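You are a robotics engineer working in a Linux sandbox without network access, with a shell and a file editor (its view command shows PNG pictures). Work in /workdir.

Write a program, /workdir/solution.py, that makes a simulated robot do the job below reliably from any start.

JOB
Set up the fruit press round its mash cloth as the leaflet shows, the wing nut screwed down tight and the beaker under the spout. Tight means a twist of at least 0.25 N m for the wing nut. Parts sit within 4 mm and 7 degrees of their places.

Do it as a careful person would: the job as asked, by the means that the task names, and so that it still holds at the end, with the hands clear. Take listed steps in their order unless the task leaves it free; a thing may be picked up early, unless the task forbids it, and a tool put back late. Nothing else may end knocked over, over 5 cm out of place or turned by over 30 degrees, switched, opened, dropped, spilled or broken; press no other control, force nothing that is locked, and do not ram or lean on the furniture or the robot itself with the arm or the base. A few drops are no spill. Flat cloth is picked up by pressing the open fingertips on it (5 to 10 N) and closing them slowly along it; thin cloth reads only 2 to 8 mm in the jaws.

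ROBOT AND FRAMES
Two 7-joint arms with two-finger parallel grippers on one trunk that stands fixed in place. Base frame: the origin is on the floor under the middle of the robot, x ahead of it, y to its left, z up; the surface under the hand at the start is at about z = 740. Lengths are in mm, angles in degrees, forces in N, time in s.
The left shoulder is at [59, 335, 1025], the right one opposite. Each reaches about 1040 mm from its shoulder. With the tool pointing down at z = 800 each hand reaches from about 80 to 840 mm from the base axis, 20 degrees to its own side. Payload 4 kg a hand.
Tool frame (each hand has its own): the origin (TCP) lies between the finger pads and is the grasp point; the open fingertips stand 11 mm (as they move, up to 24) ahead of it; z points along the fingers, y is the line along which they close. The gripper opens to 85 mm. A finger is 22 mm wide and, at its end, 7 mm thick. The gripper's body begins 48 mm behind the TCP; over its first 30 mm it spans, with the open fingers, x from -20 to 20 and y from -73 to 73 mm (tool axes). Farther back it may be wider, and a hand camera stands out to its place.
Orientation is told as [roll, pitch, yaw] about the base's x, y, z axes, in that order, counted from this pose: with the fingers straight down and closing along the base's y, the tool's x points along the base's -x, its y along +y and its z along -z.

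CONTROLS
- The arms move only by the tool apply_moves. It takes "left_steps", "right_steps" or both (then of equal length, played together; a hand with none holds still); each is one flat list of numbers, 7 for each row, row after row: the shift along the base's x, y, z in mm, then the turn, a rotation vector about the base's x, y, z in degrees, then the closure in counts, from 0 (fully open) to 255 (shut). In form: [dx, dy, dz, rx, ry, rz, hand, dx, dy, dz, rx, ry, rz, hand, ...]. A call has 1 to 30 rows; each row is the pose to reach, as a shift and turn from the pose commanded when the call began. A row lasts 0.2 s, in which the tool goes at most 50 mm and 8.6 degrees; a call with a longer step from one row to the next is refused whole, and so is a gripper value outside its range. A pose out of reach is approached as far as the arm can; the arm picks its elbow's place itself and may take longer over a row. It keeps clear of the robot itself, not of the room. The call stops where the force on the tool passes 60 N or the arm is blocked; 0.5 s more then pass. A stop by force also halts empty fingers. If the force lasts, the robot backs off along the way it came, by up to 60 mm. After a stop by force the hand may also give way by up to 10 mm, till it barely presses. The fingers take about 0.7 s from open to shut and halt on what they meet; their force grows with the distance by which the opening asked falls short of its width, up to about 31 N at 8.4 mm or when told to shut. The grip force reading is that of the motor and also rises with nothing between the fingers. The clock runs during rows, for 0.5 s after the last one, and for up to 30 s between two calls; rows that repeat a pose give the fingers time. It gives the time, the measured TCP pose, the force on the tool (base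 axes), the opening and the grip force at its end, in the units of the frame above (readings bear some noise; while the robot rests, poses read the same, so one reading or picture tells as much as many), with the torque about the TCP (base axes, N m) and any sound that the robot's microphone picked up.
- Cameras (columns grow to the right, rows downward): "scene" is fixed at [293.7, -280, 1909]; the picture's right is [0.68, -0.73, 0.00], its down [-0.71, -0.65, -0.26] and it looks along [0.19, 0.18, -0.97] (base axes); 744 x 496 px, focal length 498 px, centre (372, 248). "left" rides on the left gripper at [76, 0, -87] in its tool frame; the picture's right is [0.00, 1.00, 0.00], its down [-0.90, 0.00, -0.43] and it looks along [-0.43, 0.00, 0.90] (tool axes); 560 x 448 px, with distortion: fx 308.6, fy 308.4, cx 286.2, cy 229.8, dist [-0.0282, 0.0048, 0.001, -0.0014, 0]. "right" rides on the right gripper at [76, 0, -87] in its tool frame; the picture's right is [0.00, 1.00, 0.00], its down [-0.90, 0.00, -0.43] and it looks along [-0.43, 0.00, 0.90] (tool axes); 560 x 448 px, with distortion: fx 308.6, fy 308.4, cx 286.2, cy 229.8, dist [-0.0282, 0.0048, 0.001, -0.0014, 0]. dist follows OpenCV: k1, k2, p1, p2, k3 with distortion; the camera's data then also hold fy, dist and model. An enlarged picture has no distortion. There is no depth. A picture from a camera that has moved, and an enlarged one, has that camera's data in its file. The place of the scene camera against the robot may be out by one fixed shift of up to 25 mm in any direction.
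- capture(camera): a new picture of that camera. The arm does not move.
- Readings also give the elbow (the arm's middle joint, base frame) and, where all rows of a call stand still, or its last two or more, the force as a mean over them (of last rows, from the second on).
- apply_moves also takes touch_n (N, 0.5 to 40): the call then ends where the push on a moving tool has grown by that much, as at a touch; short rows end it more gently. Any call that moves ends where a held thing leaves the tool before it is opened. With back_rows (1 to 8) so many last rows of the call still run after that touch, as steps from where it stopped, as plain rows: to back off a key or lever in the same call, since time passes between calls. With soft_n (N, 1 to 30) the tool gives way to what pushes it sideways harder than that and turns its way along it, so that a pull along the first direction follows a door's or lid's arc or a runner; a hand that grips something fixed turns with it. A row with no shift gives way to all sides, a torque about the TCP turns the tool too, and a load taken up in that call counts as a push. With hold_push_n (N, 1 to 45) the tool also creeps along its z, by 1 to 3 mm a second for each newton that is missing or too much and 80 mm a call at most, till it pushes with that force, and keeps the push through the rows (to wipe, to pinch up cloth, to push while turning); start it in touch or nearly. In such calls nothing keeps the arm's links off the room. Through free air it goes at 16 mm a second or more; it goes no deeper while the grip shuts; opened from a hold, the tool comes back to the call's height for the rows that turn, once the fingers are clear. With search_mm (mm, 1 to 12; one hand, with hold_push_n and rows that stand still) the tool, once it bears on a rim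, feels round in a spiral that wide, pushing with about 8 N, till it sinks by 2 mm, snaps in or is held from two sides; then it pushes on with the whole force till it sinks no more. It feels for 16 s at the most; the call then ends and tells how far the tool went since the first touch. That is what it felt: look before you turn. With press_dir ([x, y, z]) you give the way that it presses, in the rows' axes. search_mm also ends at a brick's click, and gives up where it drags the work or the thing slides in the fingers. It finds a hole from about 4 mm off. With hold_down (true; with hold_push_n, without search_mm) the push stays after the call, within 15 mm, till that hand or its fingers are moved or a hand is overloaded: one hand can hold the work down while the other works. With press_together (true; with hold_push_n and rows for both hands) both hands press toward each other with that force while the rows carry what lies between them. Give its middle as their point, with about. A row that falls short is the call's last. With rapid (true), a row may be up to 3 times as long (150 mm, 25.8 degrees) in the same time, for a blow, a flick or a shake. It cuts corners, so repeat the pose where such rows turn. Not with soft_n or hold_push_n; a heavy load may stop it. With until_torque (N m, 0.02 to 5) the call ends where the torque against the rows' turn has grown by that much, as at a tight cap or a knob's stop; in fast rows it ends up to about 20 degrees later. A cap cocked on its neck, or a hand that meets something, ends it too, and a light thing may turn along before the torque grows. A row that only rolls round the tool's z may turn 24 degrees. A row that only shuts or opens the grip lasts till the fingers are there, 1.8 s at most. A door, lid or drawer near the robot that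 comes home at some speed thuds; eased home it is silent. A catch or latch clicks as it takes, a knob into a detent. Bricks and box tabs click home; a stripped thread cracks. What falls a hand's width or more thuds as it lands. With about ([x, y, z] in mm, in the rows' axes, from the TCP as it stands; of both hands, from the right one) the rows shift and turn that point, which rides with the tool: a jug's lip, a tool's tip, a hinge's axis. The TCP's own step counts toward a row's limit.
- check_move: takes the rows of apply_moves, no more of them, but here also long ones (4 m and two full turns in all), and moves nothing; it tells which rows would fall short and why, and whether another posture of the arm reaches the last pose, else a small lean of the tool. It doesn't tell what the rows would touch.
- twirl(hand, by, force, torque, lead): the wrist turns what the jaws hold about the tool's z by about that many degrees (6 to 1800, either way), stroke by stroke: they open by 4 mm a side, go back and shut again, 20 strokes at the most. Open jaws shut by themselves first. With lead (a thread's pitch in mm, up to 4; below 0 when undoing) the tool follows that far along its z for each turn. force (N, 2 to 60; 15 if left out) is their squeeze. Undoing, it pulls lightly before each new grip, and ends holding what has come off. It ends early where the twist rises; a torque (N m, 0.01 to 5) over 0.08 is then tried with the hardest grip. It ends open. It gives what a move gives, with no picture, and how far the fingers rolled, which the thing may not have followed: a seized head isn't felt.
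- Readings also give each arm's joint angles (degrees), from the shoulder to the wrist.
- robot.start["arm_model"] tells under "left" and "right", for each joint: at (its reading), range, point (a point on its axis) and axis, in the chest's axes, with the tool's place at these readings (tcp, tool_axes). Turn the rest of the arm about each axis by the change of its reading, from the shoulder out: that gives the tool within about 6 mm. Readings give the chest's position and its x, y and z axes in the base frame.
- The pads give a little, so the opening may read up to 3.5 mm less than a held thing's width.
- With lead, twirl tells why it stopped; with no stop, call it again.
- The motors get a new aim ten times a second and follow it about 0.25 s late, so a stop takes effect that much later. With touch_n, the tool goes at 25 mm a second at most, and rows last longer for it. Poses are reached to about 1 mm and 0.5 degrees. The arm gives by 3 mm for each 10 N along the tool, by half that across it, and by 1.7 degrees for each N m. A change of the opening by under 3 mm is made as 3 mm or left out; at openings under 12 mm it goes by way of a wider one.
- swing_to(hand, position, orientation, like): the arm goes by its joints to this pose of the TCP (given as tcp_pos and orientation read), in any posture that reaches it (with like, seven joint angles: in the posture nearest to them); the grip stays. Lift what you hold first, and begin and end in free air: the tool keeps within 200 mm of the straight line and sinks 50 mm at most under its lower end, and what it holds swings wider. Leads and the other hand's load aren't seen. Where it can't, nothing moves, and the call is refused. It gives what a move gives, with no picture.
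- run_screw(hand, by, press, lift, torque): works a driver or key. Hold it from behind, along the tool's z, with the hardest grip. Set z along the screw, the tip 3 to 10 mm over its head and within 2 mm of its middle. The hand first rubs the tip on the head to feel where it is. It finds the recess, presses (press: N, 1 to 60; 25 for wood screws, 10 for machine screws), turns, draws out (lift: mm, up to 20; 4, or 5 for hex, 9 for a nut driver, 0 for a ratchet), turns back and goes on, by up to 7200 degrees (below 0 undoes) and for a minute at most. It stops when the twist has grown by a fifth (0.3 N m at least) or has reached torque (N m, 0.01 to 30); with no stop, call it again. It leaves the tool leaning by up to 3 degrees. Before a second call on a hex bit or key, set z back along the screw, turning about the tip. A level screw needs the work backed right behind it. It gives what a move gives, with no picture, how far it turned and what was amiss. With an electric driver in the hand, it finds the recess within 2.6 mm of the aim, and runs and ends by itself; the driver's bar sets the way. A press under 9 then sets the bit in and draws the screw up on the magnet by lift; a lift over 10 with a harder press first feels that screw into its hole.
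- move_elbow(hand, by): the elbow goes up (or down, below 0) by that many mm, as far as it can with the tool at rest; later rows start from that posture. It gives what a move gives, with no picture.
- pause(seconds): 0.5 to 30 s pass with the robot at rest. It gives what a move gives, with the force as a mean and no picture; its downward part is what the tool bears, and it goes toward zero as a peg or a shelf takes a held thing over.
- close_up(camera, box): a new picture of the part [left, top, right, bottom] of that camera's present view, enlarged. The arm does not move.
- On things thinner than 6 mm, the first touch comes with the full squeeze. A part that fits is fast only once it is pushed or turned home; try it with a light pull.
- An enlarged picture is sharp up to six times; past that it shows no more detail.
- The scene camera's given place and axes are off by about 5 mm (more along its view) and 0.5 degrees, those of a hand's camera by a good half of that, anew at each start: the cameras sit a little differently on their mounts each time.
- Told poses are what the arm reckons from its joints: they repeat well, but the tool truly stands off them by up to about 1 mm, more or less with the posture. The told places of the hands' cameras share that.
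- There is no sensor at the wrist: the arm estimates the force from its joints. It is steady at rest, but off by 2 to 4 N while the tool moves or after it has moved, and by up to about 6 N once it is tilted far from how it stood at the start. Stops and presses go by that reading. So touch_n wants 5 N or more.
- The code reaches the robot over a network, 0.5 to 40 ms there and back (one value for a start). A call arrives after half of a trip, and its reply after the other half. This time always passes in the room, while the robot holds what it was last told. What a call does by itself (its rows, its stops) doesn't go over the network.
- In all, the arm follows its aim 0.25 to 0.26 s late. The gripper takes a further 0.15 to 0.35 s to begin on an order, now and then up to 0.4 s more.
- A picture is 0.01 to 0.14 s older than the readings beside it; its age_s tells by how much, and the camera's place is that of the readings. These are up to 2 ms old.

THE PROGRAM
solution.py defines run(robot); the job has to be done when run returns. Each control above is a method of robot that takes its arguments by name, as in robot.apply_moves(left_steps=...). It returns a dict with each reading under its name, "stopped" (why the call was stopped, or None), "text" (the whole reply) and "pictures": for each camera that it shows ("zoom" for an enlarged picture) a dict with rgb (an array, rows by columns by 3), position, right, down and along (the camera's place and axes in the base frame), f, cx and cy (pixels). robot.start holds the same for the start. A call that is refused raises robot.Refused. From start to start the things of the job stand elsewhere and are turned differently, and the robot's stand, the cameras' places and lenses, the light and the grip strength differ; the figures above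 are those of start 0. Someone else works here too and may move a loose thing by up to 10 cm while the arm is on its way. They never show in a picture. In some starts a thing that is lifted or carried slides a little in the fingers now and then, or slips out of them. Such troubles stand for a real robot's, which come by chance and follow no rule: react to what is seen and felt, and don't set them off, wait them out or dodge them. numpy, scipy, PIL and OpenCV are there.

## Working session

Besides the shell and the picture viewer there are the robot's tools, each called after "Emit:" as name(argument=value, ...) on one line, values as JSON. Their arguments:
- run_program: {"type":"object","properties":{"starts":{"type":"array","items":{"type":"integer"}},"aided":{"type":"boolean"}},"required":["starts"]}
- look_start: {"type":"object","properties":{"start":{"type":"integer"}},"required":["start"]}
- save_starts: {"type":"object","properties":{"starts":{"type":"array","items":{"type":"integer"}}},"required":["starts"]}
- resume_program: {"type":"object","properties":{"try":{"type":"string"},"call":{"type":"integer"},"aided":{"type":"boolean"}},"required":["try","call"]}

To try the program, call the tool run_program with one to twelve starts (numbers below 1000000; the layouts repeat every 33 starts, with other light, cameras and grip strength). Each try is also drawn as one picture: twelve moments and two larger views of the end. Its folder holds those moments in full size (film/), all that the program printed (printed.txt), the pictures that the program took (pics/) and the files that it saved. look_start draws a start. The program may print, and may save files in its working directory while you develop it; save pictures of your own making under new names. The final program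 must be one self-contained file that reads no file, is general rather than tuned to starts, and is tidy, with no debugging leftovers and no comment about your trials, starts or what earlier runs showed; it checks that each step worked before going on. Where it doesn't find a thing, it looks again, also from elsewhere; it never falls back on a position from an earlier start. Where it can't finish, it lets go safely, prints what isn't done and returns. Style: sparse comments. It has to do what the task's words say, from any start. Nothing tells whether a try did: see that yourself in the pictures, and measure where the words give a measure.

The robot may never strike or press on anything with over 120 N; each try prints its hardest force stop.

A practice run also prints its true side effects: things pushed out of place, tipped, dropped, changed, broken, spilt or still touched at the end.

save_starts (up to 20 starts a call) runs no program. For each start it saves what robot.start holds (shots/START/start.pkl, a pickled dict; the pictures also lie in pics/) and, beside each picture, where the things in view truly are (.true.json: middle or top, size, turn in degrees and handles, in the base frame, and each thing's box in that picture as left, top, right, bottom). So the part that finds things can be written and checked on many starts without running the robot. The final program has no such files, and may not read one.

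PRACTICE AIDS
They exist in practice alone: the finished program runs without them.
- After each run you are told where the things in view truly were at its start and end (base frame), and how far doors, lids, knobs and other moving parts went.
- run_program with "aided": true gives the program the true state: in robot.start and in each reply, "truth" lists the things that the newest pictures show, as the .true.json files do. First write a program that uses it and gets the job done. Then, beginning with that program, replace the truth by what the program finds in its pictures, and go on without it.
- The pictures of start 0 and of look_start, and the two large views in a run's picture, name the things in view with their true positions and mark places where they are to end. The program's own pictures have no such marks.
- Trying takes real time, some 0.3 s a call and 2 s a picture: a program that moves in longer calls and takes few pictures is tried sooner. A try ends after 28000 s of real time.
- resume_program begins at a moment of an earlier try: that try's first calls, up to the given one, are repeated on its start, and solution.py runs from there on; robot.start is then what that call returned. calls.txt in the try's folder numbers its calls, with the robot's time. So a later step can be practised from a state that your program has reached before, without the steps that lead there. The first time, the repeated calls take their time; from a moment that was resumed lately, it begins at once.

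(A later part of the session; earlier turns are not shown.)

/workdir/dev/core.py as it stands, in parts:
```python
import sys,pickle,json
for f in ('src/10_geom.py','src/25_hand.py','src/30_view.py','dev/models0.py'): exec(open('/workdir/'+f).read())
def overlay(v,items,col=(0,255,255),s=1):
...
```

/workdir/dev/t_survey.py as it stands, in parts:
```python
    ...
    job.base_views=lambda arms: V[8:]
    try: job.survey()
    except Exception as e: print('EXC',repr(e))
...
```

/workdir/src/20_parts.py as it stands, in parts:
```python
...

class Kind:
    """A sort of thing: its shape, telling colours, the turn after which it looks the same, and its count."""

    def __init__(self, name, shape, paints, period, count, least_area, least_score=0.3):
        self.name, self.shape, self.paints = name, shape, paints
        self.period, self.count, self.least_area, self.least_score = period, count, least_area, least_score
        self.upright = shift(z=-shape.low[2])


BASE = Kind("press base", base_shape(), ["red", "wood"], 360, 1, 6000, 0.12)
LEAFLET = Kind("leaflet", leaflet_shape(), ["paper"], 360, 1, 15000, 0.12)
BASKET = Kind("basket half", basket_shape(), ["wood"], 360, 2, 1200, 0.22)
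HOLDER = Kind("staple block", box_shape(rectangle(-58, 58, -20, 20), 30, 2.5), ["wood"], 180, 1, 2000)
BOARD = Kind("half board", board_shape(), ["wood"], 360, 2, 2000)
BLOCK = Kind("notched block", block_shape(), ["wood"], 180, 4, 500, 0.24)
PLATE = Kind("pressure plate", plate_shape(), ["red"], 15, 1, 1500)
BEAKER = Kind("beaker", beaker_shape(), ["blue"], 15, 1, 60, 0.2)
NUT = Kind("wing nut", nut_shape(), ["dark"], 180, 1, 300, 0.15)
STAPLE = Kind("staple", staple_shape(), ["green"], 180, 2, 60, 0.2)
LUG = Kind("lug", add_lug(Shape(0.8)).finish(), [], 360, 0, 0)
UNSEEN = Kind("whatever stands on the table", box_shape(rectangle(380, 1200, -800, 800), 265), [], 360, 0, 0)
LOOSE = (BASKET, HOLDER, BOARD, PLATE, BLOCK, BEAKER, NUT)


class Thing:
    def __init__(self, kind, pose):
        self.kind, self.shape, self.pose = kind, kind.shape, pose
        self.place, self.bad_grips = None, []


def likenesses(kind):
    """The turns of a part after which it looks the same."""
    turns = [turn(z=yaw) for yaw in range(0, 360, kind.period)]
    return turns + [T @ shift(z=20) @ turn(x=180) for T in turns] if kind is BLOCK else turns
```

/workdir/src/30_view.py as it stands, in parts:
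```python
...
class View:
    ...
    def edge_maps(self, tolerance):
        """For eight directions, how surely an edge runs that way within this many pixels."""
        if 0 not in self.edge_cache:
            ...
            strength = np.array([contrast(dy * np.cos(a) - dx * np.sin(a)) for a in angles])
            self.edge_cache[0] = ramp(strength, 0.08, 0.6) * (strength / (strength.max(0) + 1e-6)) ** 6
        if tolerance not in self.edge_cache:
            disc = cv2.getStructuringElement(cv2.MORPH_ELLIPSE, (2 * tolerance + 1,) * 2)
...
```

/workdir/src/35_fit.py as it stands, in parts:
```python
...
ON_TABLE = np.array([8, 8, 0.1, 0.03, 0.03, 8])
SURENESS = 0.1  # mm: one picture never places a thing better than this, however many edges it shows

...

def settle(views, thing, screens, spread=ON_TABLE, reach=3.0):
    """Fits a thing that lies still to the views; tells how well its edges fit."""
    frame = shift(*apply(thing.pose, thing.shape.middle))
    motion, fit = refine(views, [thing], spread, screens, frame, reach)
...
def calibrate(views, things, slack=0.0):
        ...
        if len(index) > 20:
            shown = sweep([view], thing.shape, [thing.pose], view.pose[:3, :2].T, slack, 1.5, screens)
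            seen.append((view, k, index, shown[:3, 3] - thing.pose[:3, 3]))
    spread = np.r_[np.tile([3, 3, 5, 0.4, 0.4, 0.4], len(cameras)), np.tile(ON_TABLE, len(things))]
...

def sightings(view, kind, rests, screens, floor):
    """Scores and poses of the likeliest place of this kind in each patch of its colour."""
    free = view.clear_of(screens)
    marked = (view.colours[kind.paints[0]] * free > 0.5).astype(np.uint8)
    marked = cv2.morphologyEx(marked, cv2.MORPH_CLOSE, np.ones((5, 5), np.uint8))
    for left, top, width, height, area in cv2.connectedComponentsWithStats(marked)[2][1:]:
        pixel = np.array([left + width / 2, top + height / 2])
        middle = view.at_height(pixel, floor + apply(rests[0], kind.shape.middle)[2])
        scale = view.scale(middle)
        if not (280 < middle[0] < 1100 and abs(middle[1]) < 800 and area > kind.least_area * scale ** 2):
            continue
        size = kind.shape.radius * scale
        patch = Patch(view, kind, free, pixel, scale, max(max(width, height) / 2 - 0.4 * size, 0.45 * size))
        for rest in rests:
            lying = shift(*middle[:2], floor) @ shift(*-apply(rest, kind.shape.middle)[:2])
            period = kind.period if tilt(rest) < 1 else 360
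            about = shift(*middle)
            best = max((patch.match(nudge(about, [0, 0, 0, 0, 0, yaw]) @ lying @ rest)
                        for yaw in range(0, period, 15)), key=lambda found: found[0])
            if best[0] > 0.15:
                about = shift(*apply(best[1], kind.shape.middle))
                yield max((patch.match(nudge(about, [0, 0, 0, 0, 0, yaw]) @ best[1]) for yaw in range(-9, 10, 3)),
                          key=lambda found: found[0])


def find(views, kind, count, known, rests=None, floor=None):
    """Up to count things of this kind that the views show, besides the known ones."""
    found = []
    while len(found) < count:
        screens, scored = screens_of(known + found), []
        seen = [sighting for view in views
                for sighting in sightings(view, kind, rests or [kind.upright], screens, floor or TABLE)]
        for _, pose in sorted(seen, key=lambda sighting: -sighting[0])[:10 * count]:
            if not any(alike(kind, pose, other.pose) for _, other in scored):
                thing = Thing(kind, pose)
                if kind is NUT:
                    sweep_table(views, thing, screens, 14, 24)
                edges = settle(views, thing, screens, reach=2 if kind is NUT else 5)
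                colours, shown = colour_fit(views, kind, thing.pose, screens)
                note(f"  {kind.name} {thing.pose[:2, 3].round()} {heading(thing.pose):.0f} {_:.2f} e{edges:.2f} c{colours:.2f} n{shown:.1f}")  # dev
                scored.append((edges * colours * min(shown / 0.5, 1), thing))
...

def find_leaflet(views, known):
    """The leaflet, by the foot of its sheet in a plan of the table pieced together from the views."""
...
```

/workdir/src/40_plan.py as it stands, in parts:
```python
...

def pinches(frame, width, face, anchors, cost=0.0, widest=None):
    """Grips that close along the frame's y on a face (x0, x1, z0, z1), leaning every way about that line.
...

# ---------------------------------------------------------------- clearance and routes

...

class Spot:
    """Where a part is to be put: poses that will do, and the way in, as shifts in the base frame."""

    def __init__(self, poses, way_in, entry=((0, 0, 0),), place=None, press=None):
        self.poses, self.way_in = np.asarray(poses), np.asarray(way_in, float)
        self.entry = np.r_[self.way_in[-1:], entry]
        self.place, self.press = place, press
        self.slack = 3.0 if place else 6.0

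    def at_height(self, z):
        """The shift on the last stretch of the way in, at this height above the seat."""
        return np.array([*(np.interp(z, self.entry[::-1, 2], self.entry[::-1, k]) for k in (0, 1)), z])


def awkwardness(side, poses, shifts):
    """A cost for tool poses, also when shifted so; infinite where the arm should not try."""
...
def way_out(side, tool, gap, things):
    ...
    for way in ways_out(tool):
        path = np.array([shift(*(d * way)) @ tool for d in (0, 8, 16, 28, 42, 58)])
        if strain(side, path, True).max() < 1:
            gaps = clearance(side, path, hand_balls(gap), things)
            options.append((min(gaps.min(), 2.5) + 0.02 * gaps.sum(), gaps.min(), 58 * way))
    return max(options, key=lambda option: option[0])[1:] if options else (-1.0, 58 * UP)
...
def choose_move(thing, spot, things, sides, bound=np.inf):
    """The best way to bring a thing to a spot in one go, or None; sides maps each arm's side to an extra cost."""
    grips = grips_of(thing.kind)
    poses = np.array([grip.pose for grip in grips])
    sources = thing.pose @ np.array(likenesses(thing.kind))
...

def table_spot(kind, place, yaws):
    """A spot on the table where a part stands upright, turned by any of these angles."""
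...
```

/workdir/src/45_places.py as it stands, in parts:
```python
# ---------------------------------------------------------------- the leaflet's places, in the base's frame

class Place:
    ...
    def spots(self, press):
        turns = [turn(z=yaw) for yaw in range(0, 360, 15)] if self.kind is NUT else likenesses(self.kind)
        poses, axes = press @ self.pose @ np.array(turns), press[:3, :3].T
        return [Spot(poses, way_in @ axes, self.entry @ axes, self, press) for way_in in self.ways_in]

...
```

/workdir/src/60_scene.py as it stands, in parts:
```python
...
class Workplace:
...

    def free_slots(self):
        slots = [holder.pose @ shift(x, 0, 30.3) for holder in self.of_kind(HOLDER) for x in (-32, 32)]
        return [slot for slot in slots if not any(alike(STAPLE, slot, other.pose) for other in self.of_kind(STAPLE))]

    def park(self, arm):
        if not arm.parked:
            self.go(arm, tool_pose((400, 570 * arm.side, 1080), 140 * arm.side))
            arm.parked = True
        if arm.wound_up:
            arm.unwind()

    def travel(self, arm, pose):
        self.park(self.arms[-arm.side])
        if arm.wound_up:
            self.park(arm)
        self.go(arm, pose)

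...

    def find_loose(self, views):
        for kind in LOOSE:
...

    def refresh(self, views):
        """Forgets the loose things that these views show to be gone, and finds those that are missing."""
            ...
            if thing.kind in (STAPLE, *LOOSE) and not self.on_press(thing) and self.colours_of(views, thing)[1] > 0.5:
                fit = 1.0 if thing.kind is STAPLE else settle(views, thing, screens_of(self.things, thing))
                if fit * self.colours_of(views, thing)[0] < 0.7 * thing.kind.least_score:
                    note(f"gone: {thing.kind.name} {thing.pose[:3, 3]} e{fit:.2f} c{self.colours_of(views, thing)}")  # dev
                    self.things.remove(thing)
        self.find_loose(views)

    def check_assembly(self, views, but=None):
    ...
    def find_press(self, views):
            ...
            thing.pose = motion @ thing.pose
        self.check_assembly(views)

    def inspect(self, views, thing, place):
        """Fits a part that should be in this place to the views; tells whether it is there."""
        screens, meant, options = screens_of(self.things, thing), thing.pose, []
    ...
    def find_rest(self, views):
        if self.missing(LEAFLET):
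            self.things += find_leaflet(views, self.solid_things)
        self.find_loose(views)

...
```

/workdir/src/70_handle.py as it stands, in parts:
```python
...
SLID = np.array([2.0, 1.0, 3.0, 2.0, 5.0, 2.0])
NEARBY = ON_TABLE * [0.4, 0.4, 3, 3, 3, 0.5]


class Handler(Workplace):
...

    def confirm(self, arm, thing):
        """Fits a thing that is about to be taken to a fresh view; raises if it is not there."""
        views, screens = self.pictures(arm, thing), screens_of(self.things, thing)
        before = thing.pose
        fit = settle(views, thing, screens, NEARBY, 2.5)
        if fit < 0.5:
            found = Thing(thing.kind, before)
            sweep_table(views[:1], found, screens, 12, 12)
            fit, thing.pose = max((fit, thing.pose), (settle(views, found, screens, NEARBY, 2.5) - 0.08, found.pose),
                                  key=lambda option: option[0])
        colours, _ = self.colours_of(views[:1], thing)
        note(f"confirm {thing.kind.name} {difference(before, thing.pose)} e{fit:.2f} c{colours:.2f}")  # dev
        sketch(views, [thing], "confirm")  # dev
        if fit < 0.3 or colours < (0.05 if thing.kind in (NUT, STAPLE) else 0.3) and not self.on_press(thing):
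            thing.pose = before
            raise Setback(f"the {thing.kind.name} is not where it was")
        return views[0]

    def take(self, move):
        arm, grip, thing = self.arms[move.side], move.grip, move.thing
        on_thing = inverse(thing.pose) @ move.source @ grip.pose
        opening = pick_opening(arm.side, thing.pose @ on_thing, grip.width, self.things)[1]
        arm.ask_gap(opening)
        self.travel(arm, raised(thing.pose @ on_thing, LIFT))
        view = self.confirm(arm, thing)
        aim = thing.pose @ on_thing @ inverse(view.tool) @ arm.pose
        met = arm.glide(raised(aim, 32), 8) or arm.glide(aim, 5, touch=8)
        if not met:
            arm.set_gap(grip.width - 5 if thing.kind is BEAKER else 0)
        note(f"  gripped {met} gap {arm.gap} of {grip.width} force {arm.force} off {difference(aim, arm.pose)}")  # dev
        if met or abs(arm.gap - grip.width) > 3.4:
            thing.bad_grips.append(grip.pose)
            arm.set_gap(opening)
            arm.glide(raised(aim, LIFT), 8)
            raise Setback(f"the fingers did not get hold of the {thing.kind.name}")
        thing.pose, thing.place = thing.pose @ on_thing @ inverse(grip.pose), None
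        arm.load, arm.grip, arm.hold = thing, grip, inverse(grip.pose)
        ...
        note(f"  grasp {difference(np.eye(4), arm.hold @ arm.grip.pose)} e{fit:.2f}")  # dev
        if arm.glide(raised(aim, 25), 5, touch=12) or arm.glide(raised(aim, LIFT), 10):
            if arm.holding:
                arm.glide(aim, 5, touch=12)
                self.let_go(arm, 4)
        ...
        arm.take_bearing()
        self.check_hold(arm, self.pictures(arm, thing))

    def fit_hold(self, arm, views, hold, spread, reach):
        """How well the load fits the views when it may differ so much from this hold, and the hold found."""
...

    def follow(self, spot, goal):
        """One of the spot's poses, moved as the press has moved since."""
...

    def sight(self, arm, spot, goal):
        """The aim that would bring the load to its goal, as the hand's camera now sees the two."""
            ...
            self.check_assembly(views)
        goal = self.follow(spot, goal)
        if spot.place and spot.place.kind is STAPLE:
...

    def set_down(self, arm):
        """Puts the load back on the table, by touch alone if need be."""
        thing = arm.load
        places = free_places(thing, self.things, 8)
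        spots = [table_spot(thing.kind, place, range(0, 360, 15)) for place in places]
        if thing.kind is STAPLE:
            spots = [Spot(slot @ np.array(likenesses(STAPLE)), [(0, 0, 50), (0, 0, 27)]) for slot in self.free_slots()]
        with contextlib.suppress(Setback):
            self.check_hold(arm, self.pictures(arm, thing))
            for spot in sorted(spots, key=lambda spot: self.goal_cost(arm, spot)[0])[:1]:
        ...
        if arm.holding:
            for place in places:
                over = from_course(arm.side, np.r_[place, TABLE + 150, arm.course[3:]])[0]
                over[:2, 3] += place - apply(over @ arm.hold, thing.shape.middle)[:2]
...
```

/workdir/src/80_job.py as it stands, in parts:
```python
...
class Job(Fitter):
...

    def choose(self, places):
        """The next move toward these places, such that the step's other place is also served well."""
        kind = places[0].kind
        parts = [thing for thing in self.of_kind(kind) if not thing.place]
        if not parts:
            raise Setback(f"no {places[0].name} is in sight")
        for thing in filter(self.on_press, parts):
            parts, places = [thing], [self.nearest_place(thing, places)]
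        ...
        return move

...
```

```bash
cd /workdir; cat > /tmp/mem.py <<'E'
import resource,sys
sys.argv=['x','025_start7']
src=open('/workdir/dev/t_survey.py').read().replace("    try: job.survey()","    print('before',resource.getrusage(0).ru_maxrss//1024)\n    try: job.survey()")
exec(src); print('peak MB',resource.getrusage(0).ru_maxrss//1024)
E
python /tmp/mem.py | cut -c1-100
python - <<'E'
import re,glob,collections,numpy as np
D=collections.defaultdict(list)
for f in glob.glob('/workdir/runs/02[345]_*/notes.txt'):
    for l in open(f):
        m=re.search(r'confirm ([a-z ]+) \[.*\] e([\d.]+) c(-?[\d.]+)',l)
        if m: D[m[1]].append((float(m[2]),float(m[3])))
for k,v in D.items():
    v=np.array(v); print(k,len(v),'e',np.sort(v[:,0])[:4],np.median(v[:,0]),'c',np.sort(v[:,1])[:4],np.median(v[:,1]))
E
```

```text
before 497
025_start7 missing [] bad [] base [array([0.49, 0.84])] [0.86, 0.89, 0.87, 0.88, 0.9, 0.85] 25s
peak MB 609
basket half 34 e [0.67 0.68 0.69 0.69] 0.79 c [0.69 0.7  0.71 0.77] 0.855
staple 32 e [0.52 0.55 0.58 0.58] 0.64 c [0.   0.45 0.45 0.48] 0.525
half board 28 e [0.82 0.83 0.83 0.83] 0.87 c [0.96 0.97 0.97 0.97] 0.97
notched block 54 e [0.31 0.72 0.73 0.73] 0.86 c [0.38 0.92 0.93 0.95] 0.97
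pressure plate 13 e [0.85 0.86 0.86 0.87] 0.91 c [0.96 0.96 0.96 0.97] 0.97
wing nut 13 e [0.45 0.47 0.5  0.5 ] 0.53 c [0.   0.2  0.21 0.21] 0.46
beaker 13 e [0.84 0.87 0.88 0.88] 0.91 c [0.   0.79 0.81 0.82] 0.84
```

```bash
cd /workdir; cat > /tmp/t5.py <<'E'
exec(open('/workdir/dev/base.py').read())
R=Run('024_start11')
things,cams,arms=R.state(391)
b=[t for t in things if t.kind is BEAKER][0]; base=[t for t in things if t.kind is BASE][0]
tool=toolof(R.reading(392),'right'); b.pose=tool@arms['right']['hold']
print((inverse(base.pose)@b.pose)[:3,3])
for way in ways_out(tool):
    path=np.array([shift(*(d*way))@tool for d in range(0,58,4)])
    print(way,strain(-1,path,True).max().round(2),clearance(-1,path,hand_balls(13),[b]).round(1),clearance(-1,path,hand_balls(13),[base]).min().round(1))
E
python /tmp/t5.py
```

```text
[  -0.31 -126.41   12.54]
[-0.06 -0.2   0.98] 0.0 [ 0.4  1.   1.4  2.   2.8  4.   4.5  8.1 12.  16.  19.9 20.  20.  20.  20. ] 4.1
[-0.11 -0.39  0.92] 0.0 [ 0.4  1.5  1.9  1.9  2.3  1.8  2.7  6.4 10.  13.7 17.4 20.  20.  20.  20. ] 4.1
[0. 0. 1.] 0.0 [ 0.4  0.4  0.4  1.5  2.9  2.9  5.5  9.2 13.  17.  20.  20.  20.  20.  20. ] 4.1
[-0.21 -0.74  0.64] 0.0 [ 0.4  1.1 -0.  -0.2 -0.2  0.2 -0.   2.1  5.1  8.1 10.7 13.6 16.9 20.  20. ] 4.1
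```

```bash
cd /workdir; cat > /tmp/mem.py <<'E'
import sys,tracemalloc
sys.argv=['x','025_start7']
src=open('/workdir/dev/t_survey.py').read().replace("    try: job.survey()","    tracemalloc.start()\n    try: job.survey()")
exec(src); print('peak MB',tracemalloc.get_traced_memory()[1]>>20)
E
python /tmp/mem.py | cut -c1-100
python - <<'E'
exec(open('/workdir/dev/ed.py').read())
sub('30_view.py','''        """For eight directions, how surely an edge runs that way within this many pixels."""''','''        """For eight directions, how surely (out of 255) an edge runs that way within this many pixels."""''')
sub('30_view.py',"            self.edge_cache[0] = ramp(strength, 0.08, 0.6) * (strength / (strength.max(0) + 1e-6)) ** 6\n",
"            sureness = ramp(strength, 0.08, 0.6) * (strength / (strength.max(0) + 1e-6)) ** 6\n            self.edge_cache[0] = (255 * sureness).astype(np.uint8)\n")
sub('35_fit.py',"            shown = sweep([view], thing.shape, [thing.pose], view.pose[:3, :2].T, slack, 1.5, screens)\n            seen.append((view, k, index, shown[:3, 3] - thing.pose[:3, 3]))",
"            shown = thing.pose\n            if slack:\n                shown = sweep([view], thing.shape, [shown], view.pose[:3, :2].T, slack, 1.5, screens)\n            seen.append((view, k, index, shown[:3, 3] - thing.pose[:3, 3]))")
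sub('40_plan.py','''        path = np.array([shift(*(d * way)) @ tool for d in (0, 8, 16, 28, 42, 58)])
        if strain(side, path, True).max() < 1:
            gaps = clearance(side, path, hand_balls(gap), things)
            options.append((min(gaps.min(), 2.5) + 0.02 * gaps.sum(), gaps.min(), 58 * way))''','''        path = np.array([shift(*(d * way)) @ tool for d in (3, 7, 11, 15, 20, 25, 31, 42, 58)])
        if strain(side, path, True).max() < 1:
            gaps = clearance(side, path, hand_balls(gap), things)
            options.append((min(gaps.min(), 2.5) + 0.1 * np.minimum(gaps, 5).sum(), gaps.min(), 58 * way))''')
E
python /tmp/mem.py | cut -c1-100
```

```text
025_start7 missing [] bad [] base [array([0.49, 0.84])] [0.86, 0.89, 0.87, 0.88, 0.9, 0.85] 40s
peak MB 415
025_start7 missing [] bad [] base [array([0.49, 0.84])] [0.86, 0.89, 0.87, 0.88, 0.9, 0.85] 41s
peak MB 254
```

```bash
cd /workdir; python - <<'E'
exec(open('/workdir/dev/ed.py').read())
f='20_parts.py'
between(f,"class Kind:","LUG = Kind(",'''class Kind:
    """A sort of thing: its shape, telling colours, the turn after which it looks the same, and its count.

    Its rests are the poses in which it can lie on a level top: upright, and toppled by each of the given turns.
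    """

    def __init__(self, name, shape, paints, period, count, least_area, least_score=0.3, topples=()):
        self.name, self.shape, self.paints = name, shape, paints
        self.period, self.count, self.least_area, self.least_score = period, count, least_area, least_score
        self.rests = [shift(*-apply(T, shape.middle)[:2], -apply(T, shape.corners)[:, 2].min()) @ T
                      for T in (np.eye(4), *topples)]


BASE = Kind("press base", base_shape(), ["red", "wood"], 360, 1, 6000, 0.12)
LEAFLET = Kind("leaflet", leaflet_shape(), ["paper"], 360, 1, 15000, 0.12)
BASKET = Kind("basket half", basket_shape(), ["wood"], 360, 2, 1200, 0.22, [turn(y=90), turn(y=-91.4)])
HOLDER = Kind("staple block", box_shape(rectangle(-58, 58, -20, 20), 30, 2.5), ["wood"], 180, 1, 2000)
BOARD = Kind("half board", board_shape(), ["wood"], 360, 2, 2000)
BLOCK = Kind("notched block", block_shape(), ["wood"], 180, 4, 500, 0.24, [ON_EDGE])
PLATE = Kind("pressure plate", plate_shape(), ["red"], 15, 1, 1500)
BEAKER = Kind("beaker", beaker_shape(), ["blue"], 15, 1, 40, 0.2, [turn(x=89), turn(x=180)])
NUT = Kind("wing nut", nut_shape(), ["dark"], 180, 1, 300, 0.15,
           [ON_EDGE, turn(x=131), turn(y=14) @ ON_EDGE, turn(y=-14) @ ON_EDGE])
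STAPLE = Kind("staple", staple_shape(), ["green"], 180, 2, 60, 0.2, [ON_EDGE])
''')
sub(f,'''        self.place, self.bad_grips = None, []
''','''        self.place, self.bad_grips = None, []

    @property
    def toppled(self):
        return min(tilt(self.pose @ same) for same in likenesses(self.kind)) > 25
''')
f='35_fit.py'
sub(f,"SURENESS = 0.1","TOPPLED = np.array([8, 8, 1.0, 3.0, 3.0, 8])\nSURENESS = 0.1")
sub(f,'''def settle(views, thing, screens, spread=ON_TABLE, reach=3.0):
    """Fits a thing that lies still to the views; tells how well its edges fit."""
''','''def leeway(thing):
    return ON_TABLE if np.abs(thing.pose[2, :3]).max() > 0.9999 and thing.kind is not BASKET or not thing.toppled else TOPPLED


def settle(views, thing, screens, spread=None, reach=3.0):
    """Fits a thing that lies still to the views; tells how well its edges fit."""
    spread = leeway(thing) if spread is None else spread
''')
sub(f,"    return ON_TABLE if np.abs(thing.pose[2, :3]).max() > 0.9999 and thing.kind is not BASKET or not thing.toppled else TOPPLED","    return TOPPLED if thing.toppled and thing.kind not in (BLOCK, STAPLE) else ON_TABLE")
between(f,"def sightings(","def find_leaflet(",'''def sightings(view, kind, rests, screens, floor):
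    """Scores and poses of the likeliest place of this kind in each patch of its colour."""
    free = view.clear_of(screens)
    marked = (view.colours[kind.paints[0]] * free > 0.5).astype(np.uint8)
    marked = cv2.morphologyEx(marked, cv2.MORPH_CLOSE, np.ones((5, 5), np.uint8))
    for left, top, width, height, area in cv2.connectedComponentsWithStats(marked)[2][1:]:
        pixel = np.array([left + width / 2, top + height / 2])
        middle = view.at_height(pixel, floor + apply(rests[0], kind.shape.middle)[2])
        scale = view.scale(middle)
        if not (280 < middle[0] < 1100 and abs(middle[1]) < 800 and area > kind.least_area * scale ** 2):
            continue
        size = kind.shape.radius * scale
        patch = Patch(view, kind, free, pixel, scale, max(max(width, height) / 2 - 0.4 * size, 0.7 * size))
        for rest in rests:
            period = kind.period if abs(rest[2, 2]) > 0.99 else 360
            best = max((patch.match(shift(*middle[:2], floor) @ turn(z=yaw) @ rest) for yaw in range(0, period, 15)),
                       key=lambda found: found[0])
            if best[0] > 0.15:
                about = shift(*apply(best[1], kind.shape.middle))
                yield max((patch.match(nudge(about, [0, 0, 0, 0, 0, yaw]) @ best[1]) for yaw in range(-9, 10, 3)),
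                          key=lambda found: found[0])


def find(views, kind, count, known, rests, floor=TABLE):
    """Up to count things of this kind that the views show, besides the known ones."""
    found = []
    while len(found) < count:
        screens, scored = screens_of(known + found), []
        seen = [sighting for view in views for sighting in sightings(view, kind, rests, screens, floor)]
        for _, pose in sorted(seen, key=lambda sighting: -sighting[0])[:10 * count * len(rests)]:
            if not any(alike(kind, pose, other.pose) for _, other in scored):
                thing = Thing(kind, pose)
                if kind is NUT or thing.toppled:
                    sweep_table(views, thing, screens, 14, 24)
                edges = settle(views, thing, screens, reach=2 if kind in (NUT, STAPLE) else 5)
                colours, shown = colour_fit(views, kind, thing.pose, screens)
                note(f"  {kind.name} {thing.pose[:2, 3].round()} {heading(thing.pose):.0f} t{tilt(thing.pose):.0f} e{edges:.2f} c{colours:.2f} n{shown:.1f}")  # dev
                scored.append((edges * colours * min(shown / 0.5, 1), thing))
        before = len(found)
        for score, thing in sorted(scored, key=lambda entry: -entry[0]):
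            if score > kind.least_score and len(found) < count and not any(overlap(thing, t) for t in known + found):
                found.append(thing)
        if len(found) == before:
            break
    return found


''')
f='40_plan.py'
between(f,"def pinches(","# ---------------------------------------------------------------- clearance and routes",'''def pinches(frame, width, face, anchors, cost=0.0, widest=None, by_corner=False):
    """Grips that close along the frame's y on a face (x0, x1, z0, z1), leaning every way about that line.

    With widest, the pads cover no more than that of the face's top edge, evenly about its middle.
    With by_corner, a corner of the pads reaches to the anchor, as it must for a part that lies flat.
    """
    x0, x1, z0, z1 = face
    spots = np.stack(np.meshgrid(np.linspace(x0, x1, 25), [0.0], np.linspace(z0, z1, 11)), -1).reshape(-1, 3)
    pad = np.mgrid[-11:11.1:0.5, 0:1, -37:0.1:0.5].reshape(3, -1).T
    area = (x1 - x0) * (z1 - z0)
    leans, bites = (range(24, 91, 6), [0]) if by_corner else (range(-176, 180, 8), (-1, 2, 5, 8))
    for (x, z), lean, bite in itertools.product(anchors, leans, bites):
        tip = shift(x, 0, z) @ turn(y=lean) @ turn(y=180) @ shift(-11 * by_corner, 0, bite)
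        if widest:
            covered = apply(tip, pad)
            covered = covered[covered[:, 2] < z1, 0]
            if not len(covered) or np.ptp(covered) > widest or abs(lean) > 70:
                continue
            tip = shift(-(covered.min() + covered.max()) / 2) @ tip
        local = apply(inverse(tip), spots)
        held = ((np.abs(local[:, 0]) < 11) & (local[:, 2] < 0) & (local[:, 2] > -37)).mean() * area / min(area, 280)
        for flip in (0, 180) if held > (0.18 if by_corner else 0.35) else ():
            yield Grip(frame @ tip @ turn(z=flip) @ shift(z=-fingertip(width)), width,
                       cost + 3 * max(1 - held, 0) ** 2 + abs(x) / 90)


@functools.lru_cache(maxsize=None)
def grips_of(kind, toppled):
    """The usual grips, and with toppled also those that turn a part over."""
    across, along = turn(z=90), (0, 12, -12, 22, -22, 29, -29)

    def stave(k):
        return turn(z=25.2 * k) @ shift(59.9) @ across

    usual = {
        BASKET: [(stave(k), 7, (-10, 10, 70, 92), [(0, 83), (0, 91)], 0.25 * k * k, 29) for k in range(-2, 3)],
        BOARD: [(shift(NOTCH) @ across, 14, (-40, 40, 12, 25), [(x, 19) for x in along])],
        BLOCK: [(np.eye(4), 14, (-40, 40, 1.5, 18.5), [(x, 11) for x in along]),
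                (across, 80, (-7, 7, 0, 20), [(0, 10)], 2.5)],
        PLATE: [(np.eye(4), 30, (-1, 1, 9, 20), [(0, 13)])],
        NUT: [(turn(z=yaw), 27.2, (-1, 1, 2, 18), [(0, 9)], abs(yaw) / 35) for yaw in (0, 25, -25)],
        STAPLE: [(across, 30, (-3, 3, 3, 16), [(0, 9)]), (np.eye(4), 6, (-15, 15, 4, 16), [(0, 10)], 0.8)],
        BEAKER: [(np.eye(4), 50, (-1, 1, 26, 49), [(0, 33), (6, 33), (-6, 33)]),
                 (shift(y=22.4), 7, (-8, 8, 36, 52), [(0, 42)], 2.0, 29)]}
    turning = {
        BASKET: [(stave(3 * k), 7, (-10, 10, 28, 68), [(4 * k, 48)]) for k in (1, -1)],
        BLOCK: [(across, 80, (-7, 7, 0, 20), [(-5, z) for z in (9, 13, 17, 21)], 0, None, True)],
        NUT: [(across, 79, (-4, 4, 24.5, 27), [(0, 25.7)]),
              (across, 79, (-4, 4, 24.5, 27), [(-0.5, 25.7), (-2, 25.7), (-2, 33)], 0, None, True)],
        STAPLE: [(across, 30, (-3, 3, 0, 16), [(-1.5, z) for z in (7, 9, 11, 13, 19)], 0, None, True)],
        BEAKER: [(across, 50, (-1, 1, 8, 44), [(0, 26)])]}
    families = usual[kind] + (turning.get(kind, []) if toppled else [])
    return [grip for family in families for grip in pinches(*family)]


''')
sub(f,"    grips = grips_of(thing.kind)\n","    grips = grips_of(thing.kind, thing.toppled or Thing(thing.kind, spot.poses[0]).toppled)\n")
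between(f,"def table_spot(","# ---------------------------------------------------------------- the leaflet's places",'''def table_spots(thing, things, rests, count=5):
    """Spots at which a part can wait in these rests: one for each of a few free places and each heading."""
    alike_turns = np.array(likenesses(thing.kind))
    return [Spot(shift(*place, TABLE) @ turn(z=yaw) @ rest @ alike_turns, [(0, 0, 40), (0, 0, 14)])
            for place in free_places(thing, things, count) for rest in rests
            for yaw in range(0, thing.kind.period if abs(rest[2, 2]) > 0.99 else 360, 30)]


def choose_detour(thing, stops, spots, things, sides, bound=np.inf):
    """The first of two moves that bring a thing to one of the spots by way of one of the stops, or None."""
    best, others = None, [other for other in things if other is not thing]
    for stop in stops:
        first = choose_move(thing, stop, things, sides, bound - 0.3)
        waiting = Thing(thing.kind, stop.poses[0])
        second = first and choose_way(waiting, spots, others + [waiting], dict.fromkeys(sides, 0), bound - first.cost)
        if second:
            best, bound = first, first.cost + second.cost - 0.2
    return best


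''')
E
grep -n "upright\|table_spot\|choose_detour\|find(" src/*.py | cut -c1-170
```

```text
src/20_parts.py:141:    Its rests are the poses in which it can lie on a level top: upright, and toppled by each of the given turns.
src/35_fit.py:215:def find(views, kind, count, known, rests, floor=TABLE):
src/40_plan.py:307:def table_spot(kind, place, yaws):
src/40_plan.py:308:    """A spot on the table where a part stands upright, turned by any of these angles."""
src/40_plan.py:309:    centred = shift(*-kind.shape.middle[:2]) @ kind.upright
src/40_plan.py:313:def choose_detour(thing, spots, things, sides, bound):
src/40_plan.py:317:        stop = table_spot(thing.kind, place, range(yaw, yaw + 360, period))
src/60_scene.py:117:            self.things += find(views, kind, self.missing(kind), self.solid_things)
src/60_scene.py:186:            self.things += find(views, BASE, 1, [])
src/70_handle.py:225:        spots = [table_spot(thing.kind, place, range(0, 360, 15)) for place in places]
src/80_job.py:37:            move = choose_detour(thing, spots[place], self.things, sides, bound) or moveTraceback (most recent call last):
  File "<stdin>", line 154, in <module>
  File "<string>", line 5, in between
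ValueError: substring not found
```

```bash
cd /workdir; python - <<'E'
exec(open('/workdir/dev/ed.py').read())
f='40_plan.py'
between(f,"def table_spot(",None,'''def table_spots(thing, things, rests, count=5):
    """Spots at which a part can wait in these rests: one for each of a few free places and each heading."""
    alike_turns = np.array(likenesses(thing.kind))
    return [Spot(shift(*place, TABLE) @ turn(z=yaw) @ rest @ alike_turns, [(0, 0, 40), (0, 0, 14)])
            for place in free_places(thing, things, count) for rest in rests
            for yaw in range(0, thing.kind.period if abs(rest[2, 2]) > 0.99 else 360, 30)]


def joined(spots):
    """A list with one spot that has the poses of all these, whose ways in are the same."""
    return [Spot(np.concatenate([spot.poses for spot in spots]), first.way_in, support=first.support)
            for first in spots[:1]]


def choose_detour(thing, stops, spots, things, sides, bound=np.inf):
    """The first of two moves that bring a thing to one of the spots by way of one of the stops, or None."""
    best, others = None, [other for other in things if other is not thing]
    for stop in stops:
        waiting = Thing(thing.kind, stop.poses[0])
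        second = choose_way(waiting, spots, others + [waiting], dict.fromkeys(sides, 0), bound - 0.3)
        first = second and choose_move(thing, stop, things, sides, bound - second.cost)
        if first:
            best, bound = first, first.cost + second.cost - 0.2
    return best


''')
between(f,"class Spot:","    def at_height",'''class Spot:
    """Where a part is to be put: poses that will do, the way in as shifts in the base frame, and what bears it."""

    def __init__(self, poses, way_in, entry=((0, 0, 0),), place=None, support=None):
        self.poses, self.way_in = np.asarray(poses), np.asarray(way_in, float)
        self.entry = np.r_[self.way_in[-1:], entry]
        self.place, self.support = place, support
        self.support_pose = support and support.pose
        self.slack = 3.0 if support else 6.0

    def follow(self, goal):
        """One of the poses, moved as the support has moved since."""
        return self.support.pose @ inverse(self.support_pose) @ goal if self.support else goal

''')
f='45_places.py'
sub(f,"        poses, axes = press @ self.pose @ np.array(turns), press[:3, :3].T\n","        poses, axes = press.pose @ self.pose @ np.array(turns), press.pose[:3, :3].T\n")
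f='60_scene.py'
between(f,"    def free_slots(self):","    def park(",'''    def free_slots(self):
        slots = [holder.pose @ shift(x, 0, 30.3) for holder in self.of_kind(HOLDER) for x in (-32, 32)]
        return [slot for slot in slots if not any(alike(STAPLE, slot, other.pose) for other in self.of_kind(STAPLE))]

    def stands(self, thing):
        """Spots at which a part can wait upright."""
        if thing.kind is not STAPLE:
            return table_spots(thing, self.things, thing.kind.rests[:1])
        return [Spot(raised(slot, 4) @ np.array(likenesses(STAPLE)), [(0, 0, 46), (0, 0, 23)], support=holder)
                for holder in self.of_kind(HOLDER) for slot in self.free_slots()]

    def beds(self, thing):
        """Spots at which a part can wait on its side."""
        return table_spots(thing, self.things, thing.kind.rests[1:2], 3)

''')
between(f,"    def find_loose(","    def refresh(",'''    def find_loose(self, views, toppled):
        for kind in LOOSE:
            self.things += find(views, kind, self.missing(kind), self.solid_things, kind.rests[:None if toppled else 1])
        for staple in (Thing(STAPLE, slot) for slot in self.free_slots()):
            if self.missing(STAPLE) and self.colours_of(views, staple)[0] > 0.15:
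                self.things.append(staple)
        if toppled:
            self.things += find(views, STAPLE, self.missing(STAPLE), self.solid_things, STAPLE.rests[1:])

''')
sub(f,'''                fit = 1.0 if thing.kind is STAPLE else settle(views, thing, screens_of(self.things, thing))
''','''                in_slot = thing.kind is STAPLE and not thing.toppled
                fit = 1.0 if in_slot else settle(views, thing, screens_of(self.things, thing))
''')
sub(f,'''                    self.things.remove(thing)
        self.find_loose(views)
''','''                    self.things.remove(thing)
        self.find_loose(views, True)
''')
sub(f,'''            self.things += find_leaflet(views, self.solid_things)
        self.find_loose(views)''','''            self.things += find_leaflet(views, self.solid_things)
        self.find_loose(views, False)''')
sub(f,"find(views, BASE, 1, [])","find(views, BASE, 1, [], BASE.rests)")
f='70_handle.py'
sub(f,"NEARBY = ON_TABLE * [0.4, 0.4, 3, 3, 3, 0.5]\n","")
between(f,"    def confirm(","    def take(",'''    def confirm(self, arm, thing):
        """Fits a thing that is about to be taken to a fresh view; raises if it is not there."""
        views, screens = self.pictures(arm, thing), screens_of(self.things, thing)
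        before, nearby = thing.pose, np.maximum(0.4 * leeway(thing), [0, 0, 0.3, 0.1, 0.1, 0])
        fit = settle(views, thing, screens, nearby, 2.5)
        if fit < 0.5:
            found = Thing(thing.kind, before)
            sweep_table(views[:1], found, screens, 12, 12)
            fit, thing.pose = max((fit, thing.pose), (settle(views, found, screens, nearby, 2.5) - 0.08, found.pose),
                                  key=lambda option: option[0])
        colours, _ = self.colours_of(views[:1], thing)
        note(f"confirm {thing.kind.name} {difference(before, thing.pose)} e{fit:.2f} c{colours:.2f}")  # dev
        sketch(views, [thing], "confirm")  # dev
        least_colours = -1 if self.on_press(thing) else 0.05 if thing.kind in (NUT, STAPLE) else 0.5
        if fit < 0.33 or colours < least_colours:
            thing.pose = before
            raise Setback(f"the {thing.kind.name} is not where it was")
        return views[0]

    def lift(self, arm, spot):
        """Lifts the load straight up, or back along the spot's way in if something stands over it."""
        start, others = arm.aim, [thing for thing in self.things if thing is not arm.load]
        way = np.array([(0, 0, 25), (0, 0, LIFT)])
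        balls = hand_balls(arm.gap, arm.load.shape, arm.hold)
        if spot.place and clearance(arm.side, [raised(start, z) for z in (25, 35, LIFT)], balls, others).min() < -1:
            way = spot.way_in[::-1]
        if any(arm.glide(shift(*offset) @ start, 5, touch=12) for offset in way[:-1]) \\
                or arm.glide(shift(*way[-1]) @ start, 10):
            name = arm.load.kind.name
            if arm.holding:
                arm.glide(start, 5, touch=12)
                self.let_go(arm, 4)
            raise Setback(f"the {name} did not come up")
        arm.take_bearing()

''')
between(f,"        if arm.glide(raised(aim, 25), 5, touch=12) or","        self.check_hold(arm, self.pictures(arm, thing))\n\n    def fit_hold","        self.lift(arm, move.spot)\n")
between(f,"    def follow(","    def sight(","")
sub(f,"self.follow(spot, goal)","spot.follow(goal)",0)
sub(f,'''            self.check_assembly(views)
        goal = spot.follow(goal)''','''            self.check_assembly(views)
        elif spot.support:
            settle(views, spot.support, screens_of(self.things, spot.support))
        goal = spot.follow(goal)''')
between(f,"    def set_down(","        if arm.holding:\n            for place in places",'''    def set_down(self, arm):
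        """Puts the load back on the table, by touch alone if need be."""
        thing = arm.load
        with contextlib.suppress(Setback):
            self.check_hold(arm, self.pictures(arm, thing))
            spots = joined(self.stands(thing)) + joined(self.beds(thing))
            for spot in [spot for spot in spots if self.goal_cost(arm, spot)[1] is not None][:1]:
                self.put(arm, spot)
''')
sub(f,"            for place in places:\n","            for place in free_places(thing, self.things, 8):\n")
f='80_job.py'
between(f,"    def choose(","    def nearest_place(",'''    def choose(self, places):
        """The next move toward these places, such that the step's other place is also served well."""
        kind = places[0].kind
        parts = [thing for thing in self.of_kind(kind) if not thing.place]
        if not parts:
            raise Setback(f"no {places[0].name} is in sight")
        for thing in filter(self.on_press, parts):
            parts, places = [thing], [self.nearest_place(thing, places)]
        sides = {side: 0.2 * arm.parked for side, arm in self.arms.items()}
        for thing in parts:
            move = thing.toppled and kind is not STAPLE and self.stand_up(thing, sides)
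            if move:
                return move
        spots = {place: place.spots(self.base) for place in places}
        moves = {(thing, place): choose_way(thing, spots[place], self.things, sides)
                 for thing in parts for place in places}
        costs = {pair: move.cost if move else 9.0 for pair, move in moves.items()}
        pairs = min((list(zip(chosen, order)) for chosen in itertools.permutations(parts, min(len(parts), len(places)))
                     for order in itertools.permutations(places)), key=lambda pairs: sum(costs[pair] for pair in pairs))
        thing, place = min(pairs, key=costs.get)
        move = self.better_way(thing, spots[place], sides, moves[thing, place])
        if move is None:
            raise Setback(f"the {place.name} cannot be brought to its place")
        return move

    def stand_up(self, thing, sides):
        """The next move toward setting a toppled part upright, or None."""
        stands = joined(self.stands(thing))
        return (choose_way(thing, stands, self.things, sides)
                or choose_detour(thing, self.beds(thing), stands, self.things, sides))

    def better_way(self, thing, spots, sides, move):
        """The move itself, or, if it is a hard one or there is none, the first of an easier way."""
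        bound = move.cost - 1.5 if move else np.inf
        if thing.kind is STAPLE:
            for placed in filter(self.on_press, self.of_kind(STAPLE)):
                move = choose_way(placed, spots, self.things, sides, bound) or move
        if bound > 2 and (thing.kind is not STAPLE or thing.toppled):
            move = choose_detour(thing, self.stands(thing), spots, self.things, sides, bound) or move
        if move is None and thing.kind is STAPLE:
            move = choose_detour(thing, self.beds(thing), spots, self.things, sides)
        return move or thing.toppled and self.stand_up(thing, sides) or None

''')
E
cat > dev/t_lying.py <<'E'
exec(open('/workdir/dev/base.py').read())
class Fake:
    start={f'{s}_{k}':v for s in SIDES for k,v in (('tcp_pos',[400,0,1000]),('orientation',[0,0,0]))}
rng=np.random.default_rng(int(sys.argv[1]))
for name,ri in [a.split(':') for a in sys.argv[2:]]:
  K=KK[name]; ri=int(ri)
  for rep in range(3):
    k=int(rng.integers(20))
    job=Job(Fake()); job.things=[Thing(KK[n],T) for n,T in tposes(k)]; out=[]; t0=time.time()
    if not job.of_kind(HOLDER):
        a,b=job.of_kind(STAPLE); job.things.append(Thing(HOLDER,shift(*(a.pose[:2,3]+b.pose[:2,3])/2,TABLE)@turn(z=heading(a.pose))))
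    while job.next_places()[0].kind is not K or len(job.next_places())>1:
        P=job.next_places()[0]; c=[t for t in job.of_kind(P.kind) if not t.place]
        if not c: c=[Thing(P.kind,np.eye(4))]; job.things+=c
        c[0].place=P; c[0].pose=job.base.pose@P.pose
    c=[t for t in job.of_kind(K) if not t.place]
    if not c: continue
    t=c[0]; p0=t.pose[:2,3].copy()
    for _ in range(200):
        t.pose=shift(*(p0+rng.normal(0,60,2)),TABLE)@turn(z=rng.uniform(0,360))@K.rests[ri]
        if not job.on_press(t) and all(o.shape.distance(apply(inverse(o.pose)@t.pose,t.shape.points)).min()>1 for o in job.things if o is not t): break
    at=t.pose[:2,3].round(); P=job.next_places()
    while not t.place and len(out)<5 and job.next_places()==P:
        try: m=job.choose(P)
        except Setback as e: out.append('NONE'); break
        u=m.thing; j=best_goal(m.side,u.kind,m.grip,m.spot,[x for x in job.things if x is not u])[1]
        l0=180-tilt(m.source@m.grip.pose)
        u.pose=m.spot.poses[j]; u.place=m.spot.place; T=u.pose@m.grip.pose
        if m.spot.support and not u.place: u.pose=raised(u.pose,-4)
        out.append(f"{'*' if u is not t else ''}{'PLACE' if u.place else 'bed' if u.toppled else 'stand'}:{'L' if m.side>0 else 'R'}{m.cost:.1f}/{l0:.0f}>{180-tilt(T):.0f}w{m.grip.width}")
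    print(name,ri,k,at,' '.join(out),f'{time.time()-t0:.0f}s',flush=True)
E
(python dev/t_lying.py 0 staple:1 block:1 beaker:1 beaker:2 basket:1 > /tmp/l1 2>&1 &  python dev/t_lying.py 1 nut:1 nut:2 nut:3 basket:2 staple:1 > /tmp/l2 2>&1; wait); cat /tmp/l1 /tmp/l2 | cut -c1-160
```

```text
staple 1 17 [ 786. -275.] *PLACE:L1.6/16>16w30 3s
staple 1 12 [ 637. -348.] *PLACE:R0.8/16>16w30 0s
staple 1 1 [ 681. -345.] bed:R1.5/6>6w30 stand:R6.7/66>24w30 PLACE:R4.4/32>32w6 22s
block 1 17 [ 800. -221.] stand:R5.5/30>60w80 PLACE:L0.9/12>12w14 3s
block 1 17 [ 816. -144.] stand:R6.8/30>60w80 PLACE:L0.9/12>12w14 2s
block 1 2 [ 695. -101.] stand:R5.5/36>54w80 *PLACE:L0.8/4>4w14 3s
beaker 1 10 [ 413. -413.] stand:R3.4/29>64w50 PLACE:L0.7/24>24w50 1s
beaker 1 7 [619. -86.] stand:L3.4/29>64w50 PLACE:R0.7/24>24w50 1s
beaker 1 5 [ 464. -448.] stand:R3.3/25>64w50 PLACE:L0.7/24>24w50 1s
beaker 2 4 [ 570. -237.] bed:R3.4/68>23w50 stand:L3.2/25>64w50 PLACE:R0.7/24>24w50 14s
beaker 2 17 [ 528. -278.] bed:L3.4/68>23w50 stand:R3.2/25>64w50 PLACE:R0.7/24>24w50 17s
beaker 2 9 [ 555. -422.] bed:R3.4/68>23w50 stand:L3.2/25>64w50 PLACE:L0.7/24>24w50 13s
basket 1 12 [714. 381.] stand:L3.4/29>64w7 PLACE:L1.0/24>24w7 1s
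basket 1 11 [849. 326.] bed:L0.5/26>26w7 stand:L3.4/29>64w7 PLACE:L0.5/24>24w7 13s
basket 1 10 [737. 430.] bed:L0.3/20>20w7 stand:L3.4/29>64w7 PLACE:L0.7/24>24w7 6s
nut 1 9 [ 565. -198.] stand:R3.5/26>64w79 PLACE:L1.3/16>16w27.2 2s
nut 1 10 [ 799. -223.] stand:R4.0/26>64w79 PLACE:L0.2/8>8w27.2 0s
nut 1 5 [ 654. -513.] stand:R7.1/24>66w79 PLACE:R0.4/8>8w27.2 0s
nut 2 8 [ 829. -324.] bed:R2.3/19>22w79 stand:L3.5/66>24w79 PLACE:L0.3/8>8w27.2 16s
nut 2 2 [ 641. -313.] bed:R2.5/21>62w79 stand:L3.6/26>64w79 PLACE:L0.6/16>16w27.2 26s
nut 2 6 [ 421. -338.] bed:L2.2/53>12w79 stand:R3.6/26>64w79 PLACE:L0.3/8>8w27.2 18s
nut 3 1 [ 425. -159.] stand:L4.3/28>66w79 PLACE:R1.0/24>24w27.2 1s
nut 3 5 [ 620. -507.] bed:R1.2/14>2w79 stand:L3.5/26>64w79 PLACE:R1.0/16>16w27.2 17s
nut 3 8 [ 821. -327.] bed:R1.9/14>0w79 stand:L3.5/26>64w79 PLACE:L0.3/8>8w27.2 21s
basket 2 12 [747. 410.] NONE 134s
basket 2 4 [530. 480.] NONE 50s
basket 2 11 [839. 356.] NONE 114s
staple 1 10 [ 681. -268.] *PLACE:R0.4/8>8w30 0s
staple 1 16 [ 627. -439.] *PLACE:R0.8/16>16w30 0s
staple 1 4 [ 750. -165.] *PLACE:L0.8/16>16w30 0s
```

```bash
cd /workdir && ls && wc -l src/*.py && cat dev/mk.sh && cat dev/e3.py && ls runs | tail -30 && free -m
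```

```text
dev
pics
runs
shots
solution.py
src
start0
   174 src/10_geom.py
   182 src/20_parts.py
   126 src/25_hand.py
   175 src/30_view.py
   272 src/35_fit.py
   337 src/40_plan.py
    47 src/45_places.py
   190 src/50_rig.py
   218 src/60_scene.py
   264 src/70_handle.py
    97 src/75_nut.py
   159 src/80_job.py
  2241 total
#!/bin/bash
# usage: mk.sh experiment.py  -> solution.py
cd /workdir; cat src/*.py dev/rec.py "$@" > solution.py
def exp(robot):
    job=Job(robot)
    if 'STATE' not in globals(): job.survey()
    job.work(); job.finish()
run=recorded(exp)
020_start0
020_start1
020_start11
020_start16
021_start16
022_start16
023_start1
023_start11
023_start16
023_start3
023_start4
023_start9
024_start1
024_start11
024_start16
024_start3
024_start4
024_start5
025_start10
025_start12
025_start13
025_start14
025_start15
025_start17
025_start18
025_start19
025_start2
025_start6
025_start7
025_start8
               total        used        free      shared  buff/cache   available
Mem:            3984         263        3797          13          94        3721
Swap:              0           0           0
```

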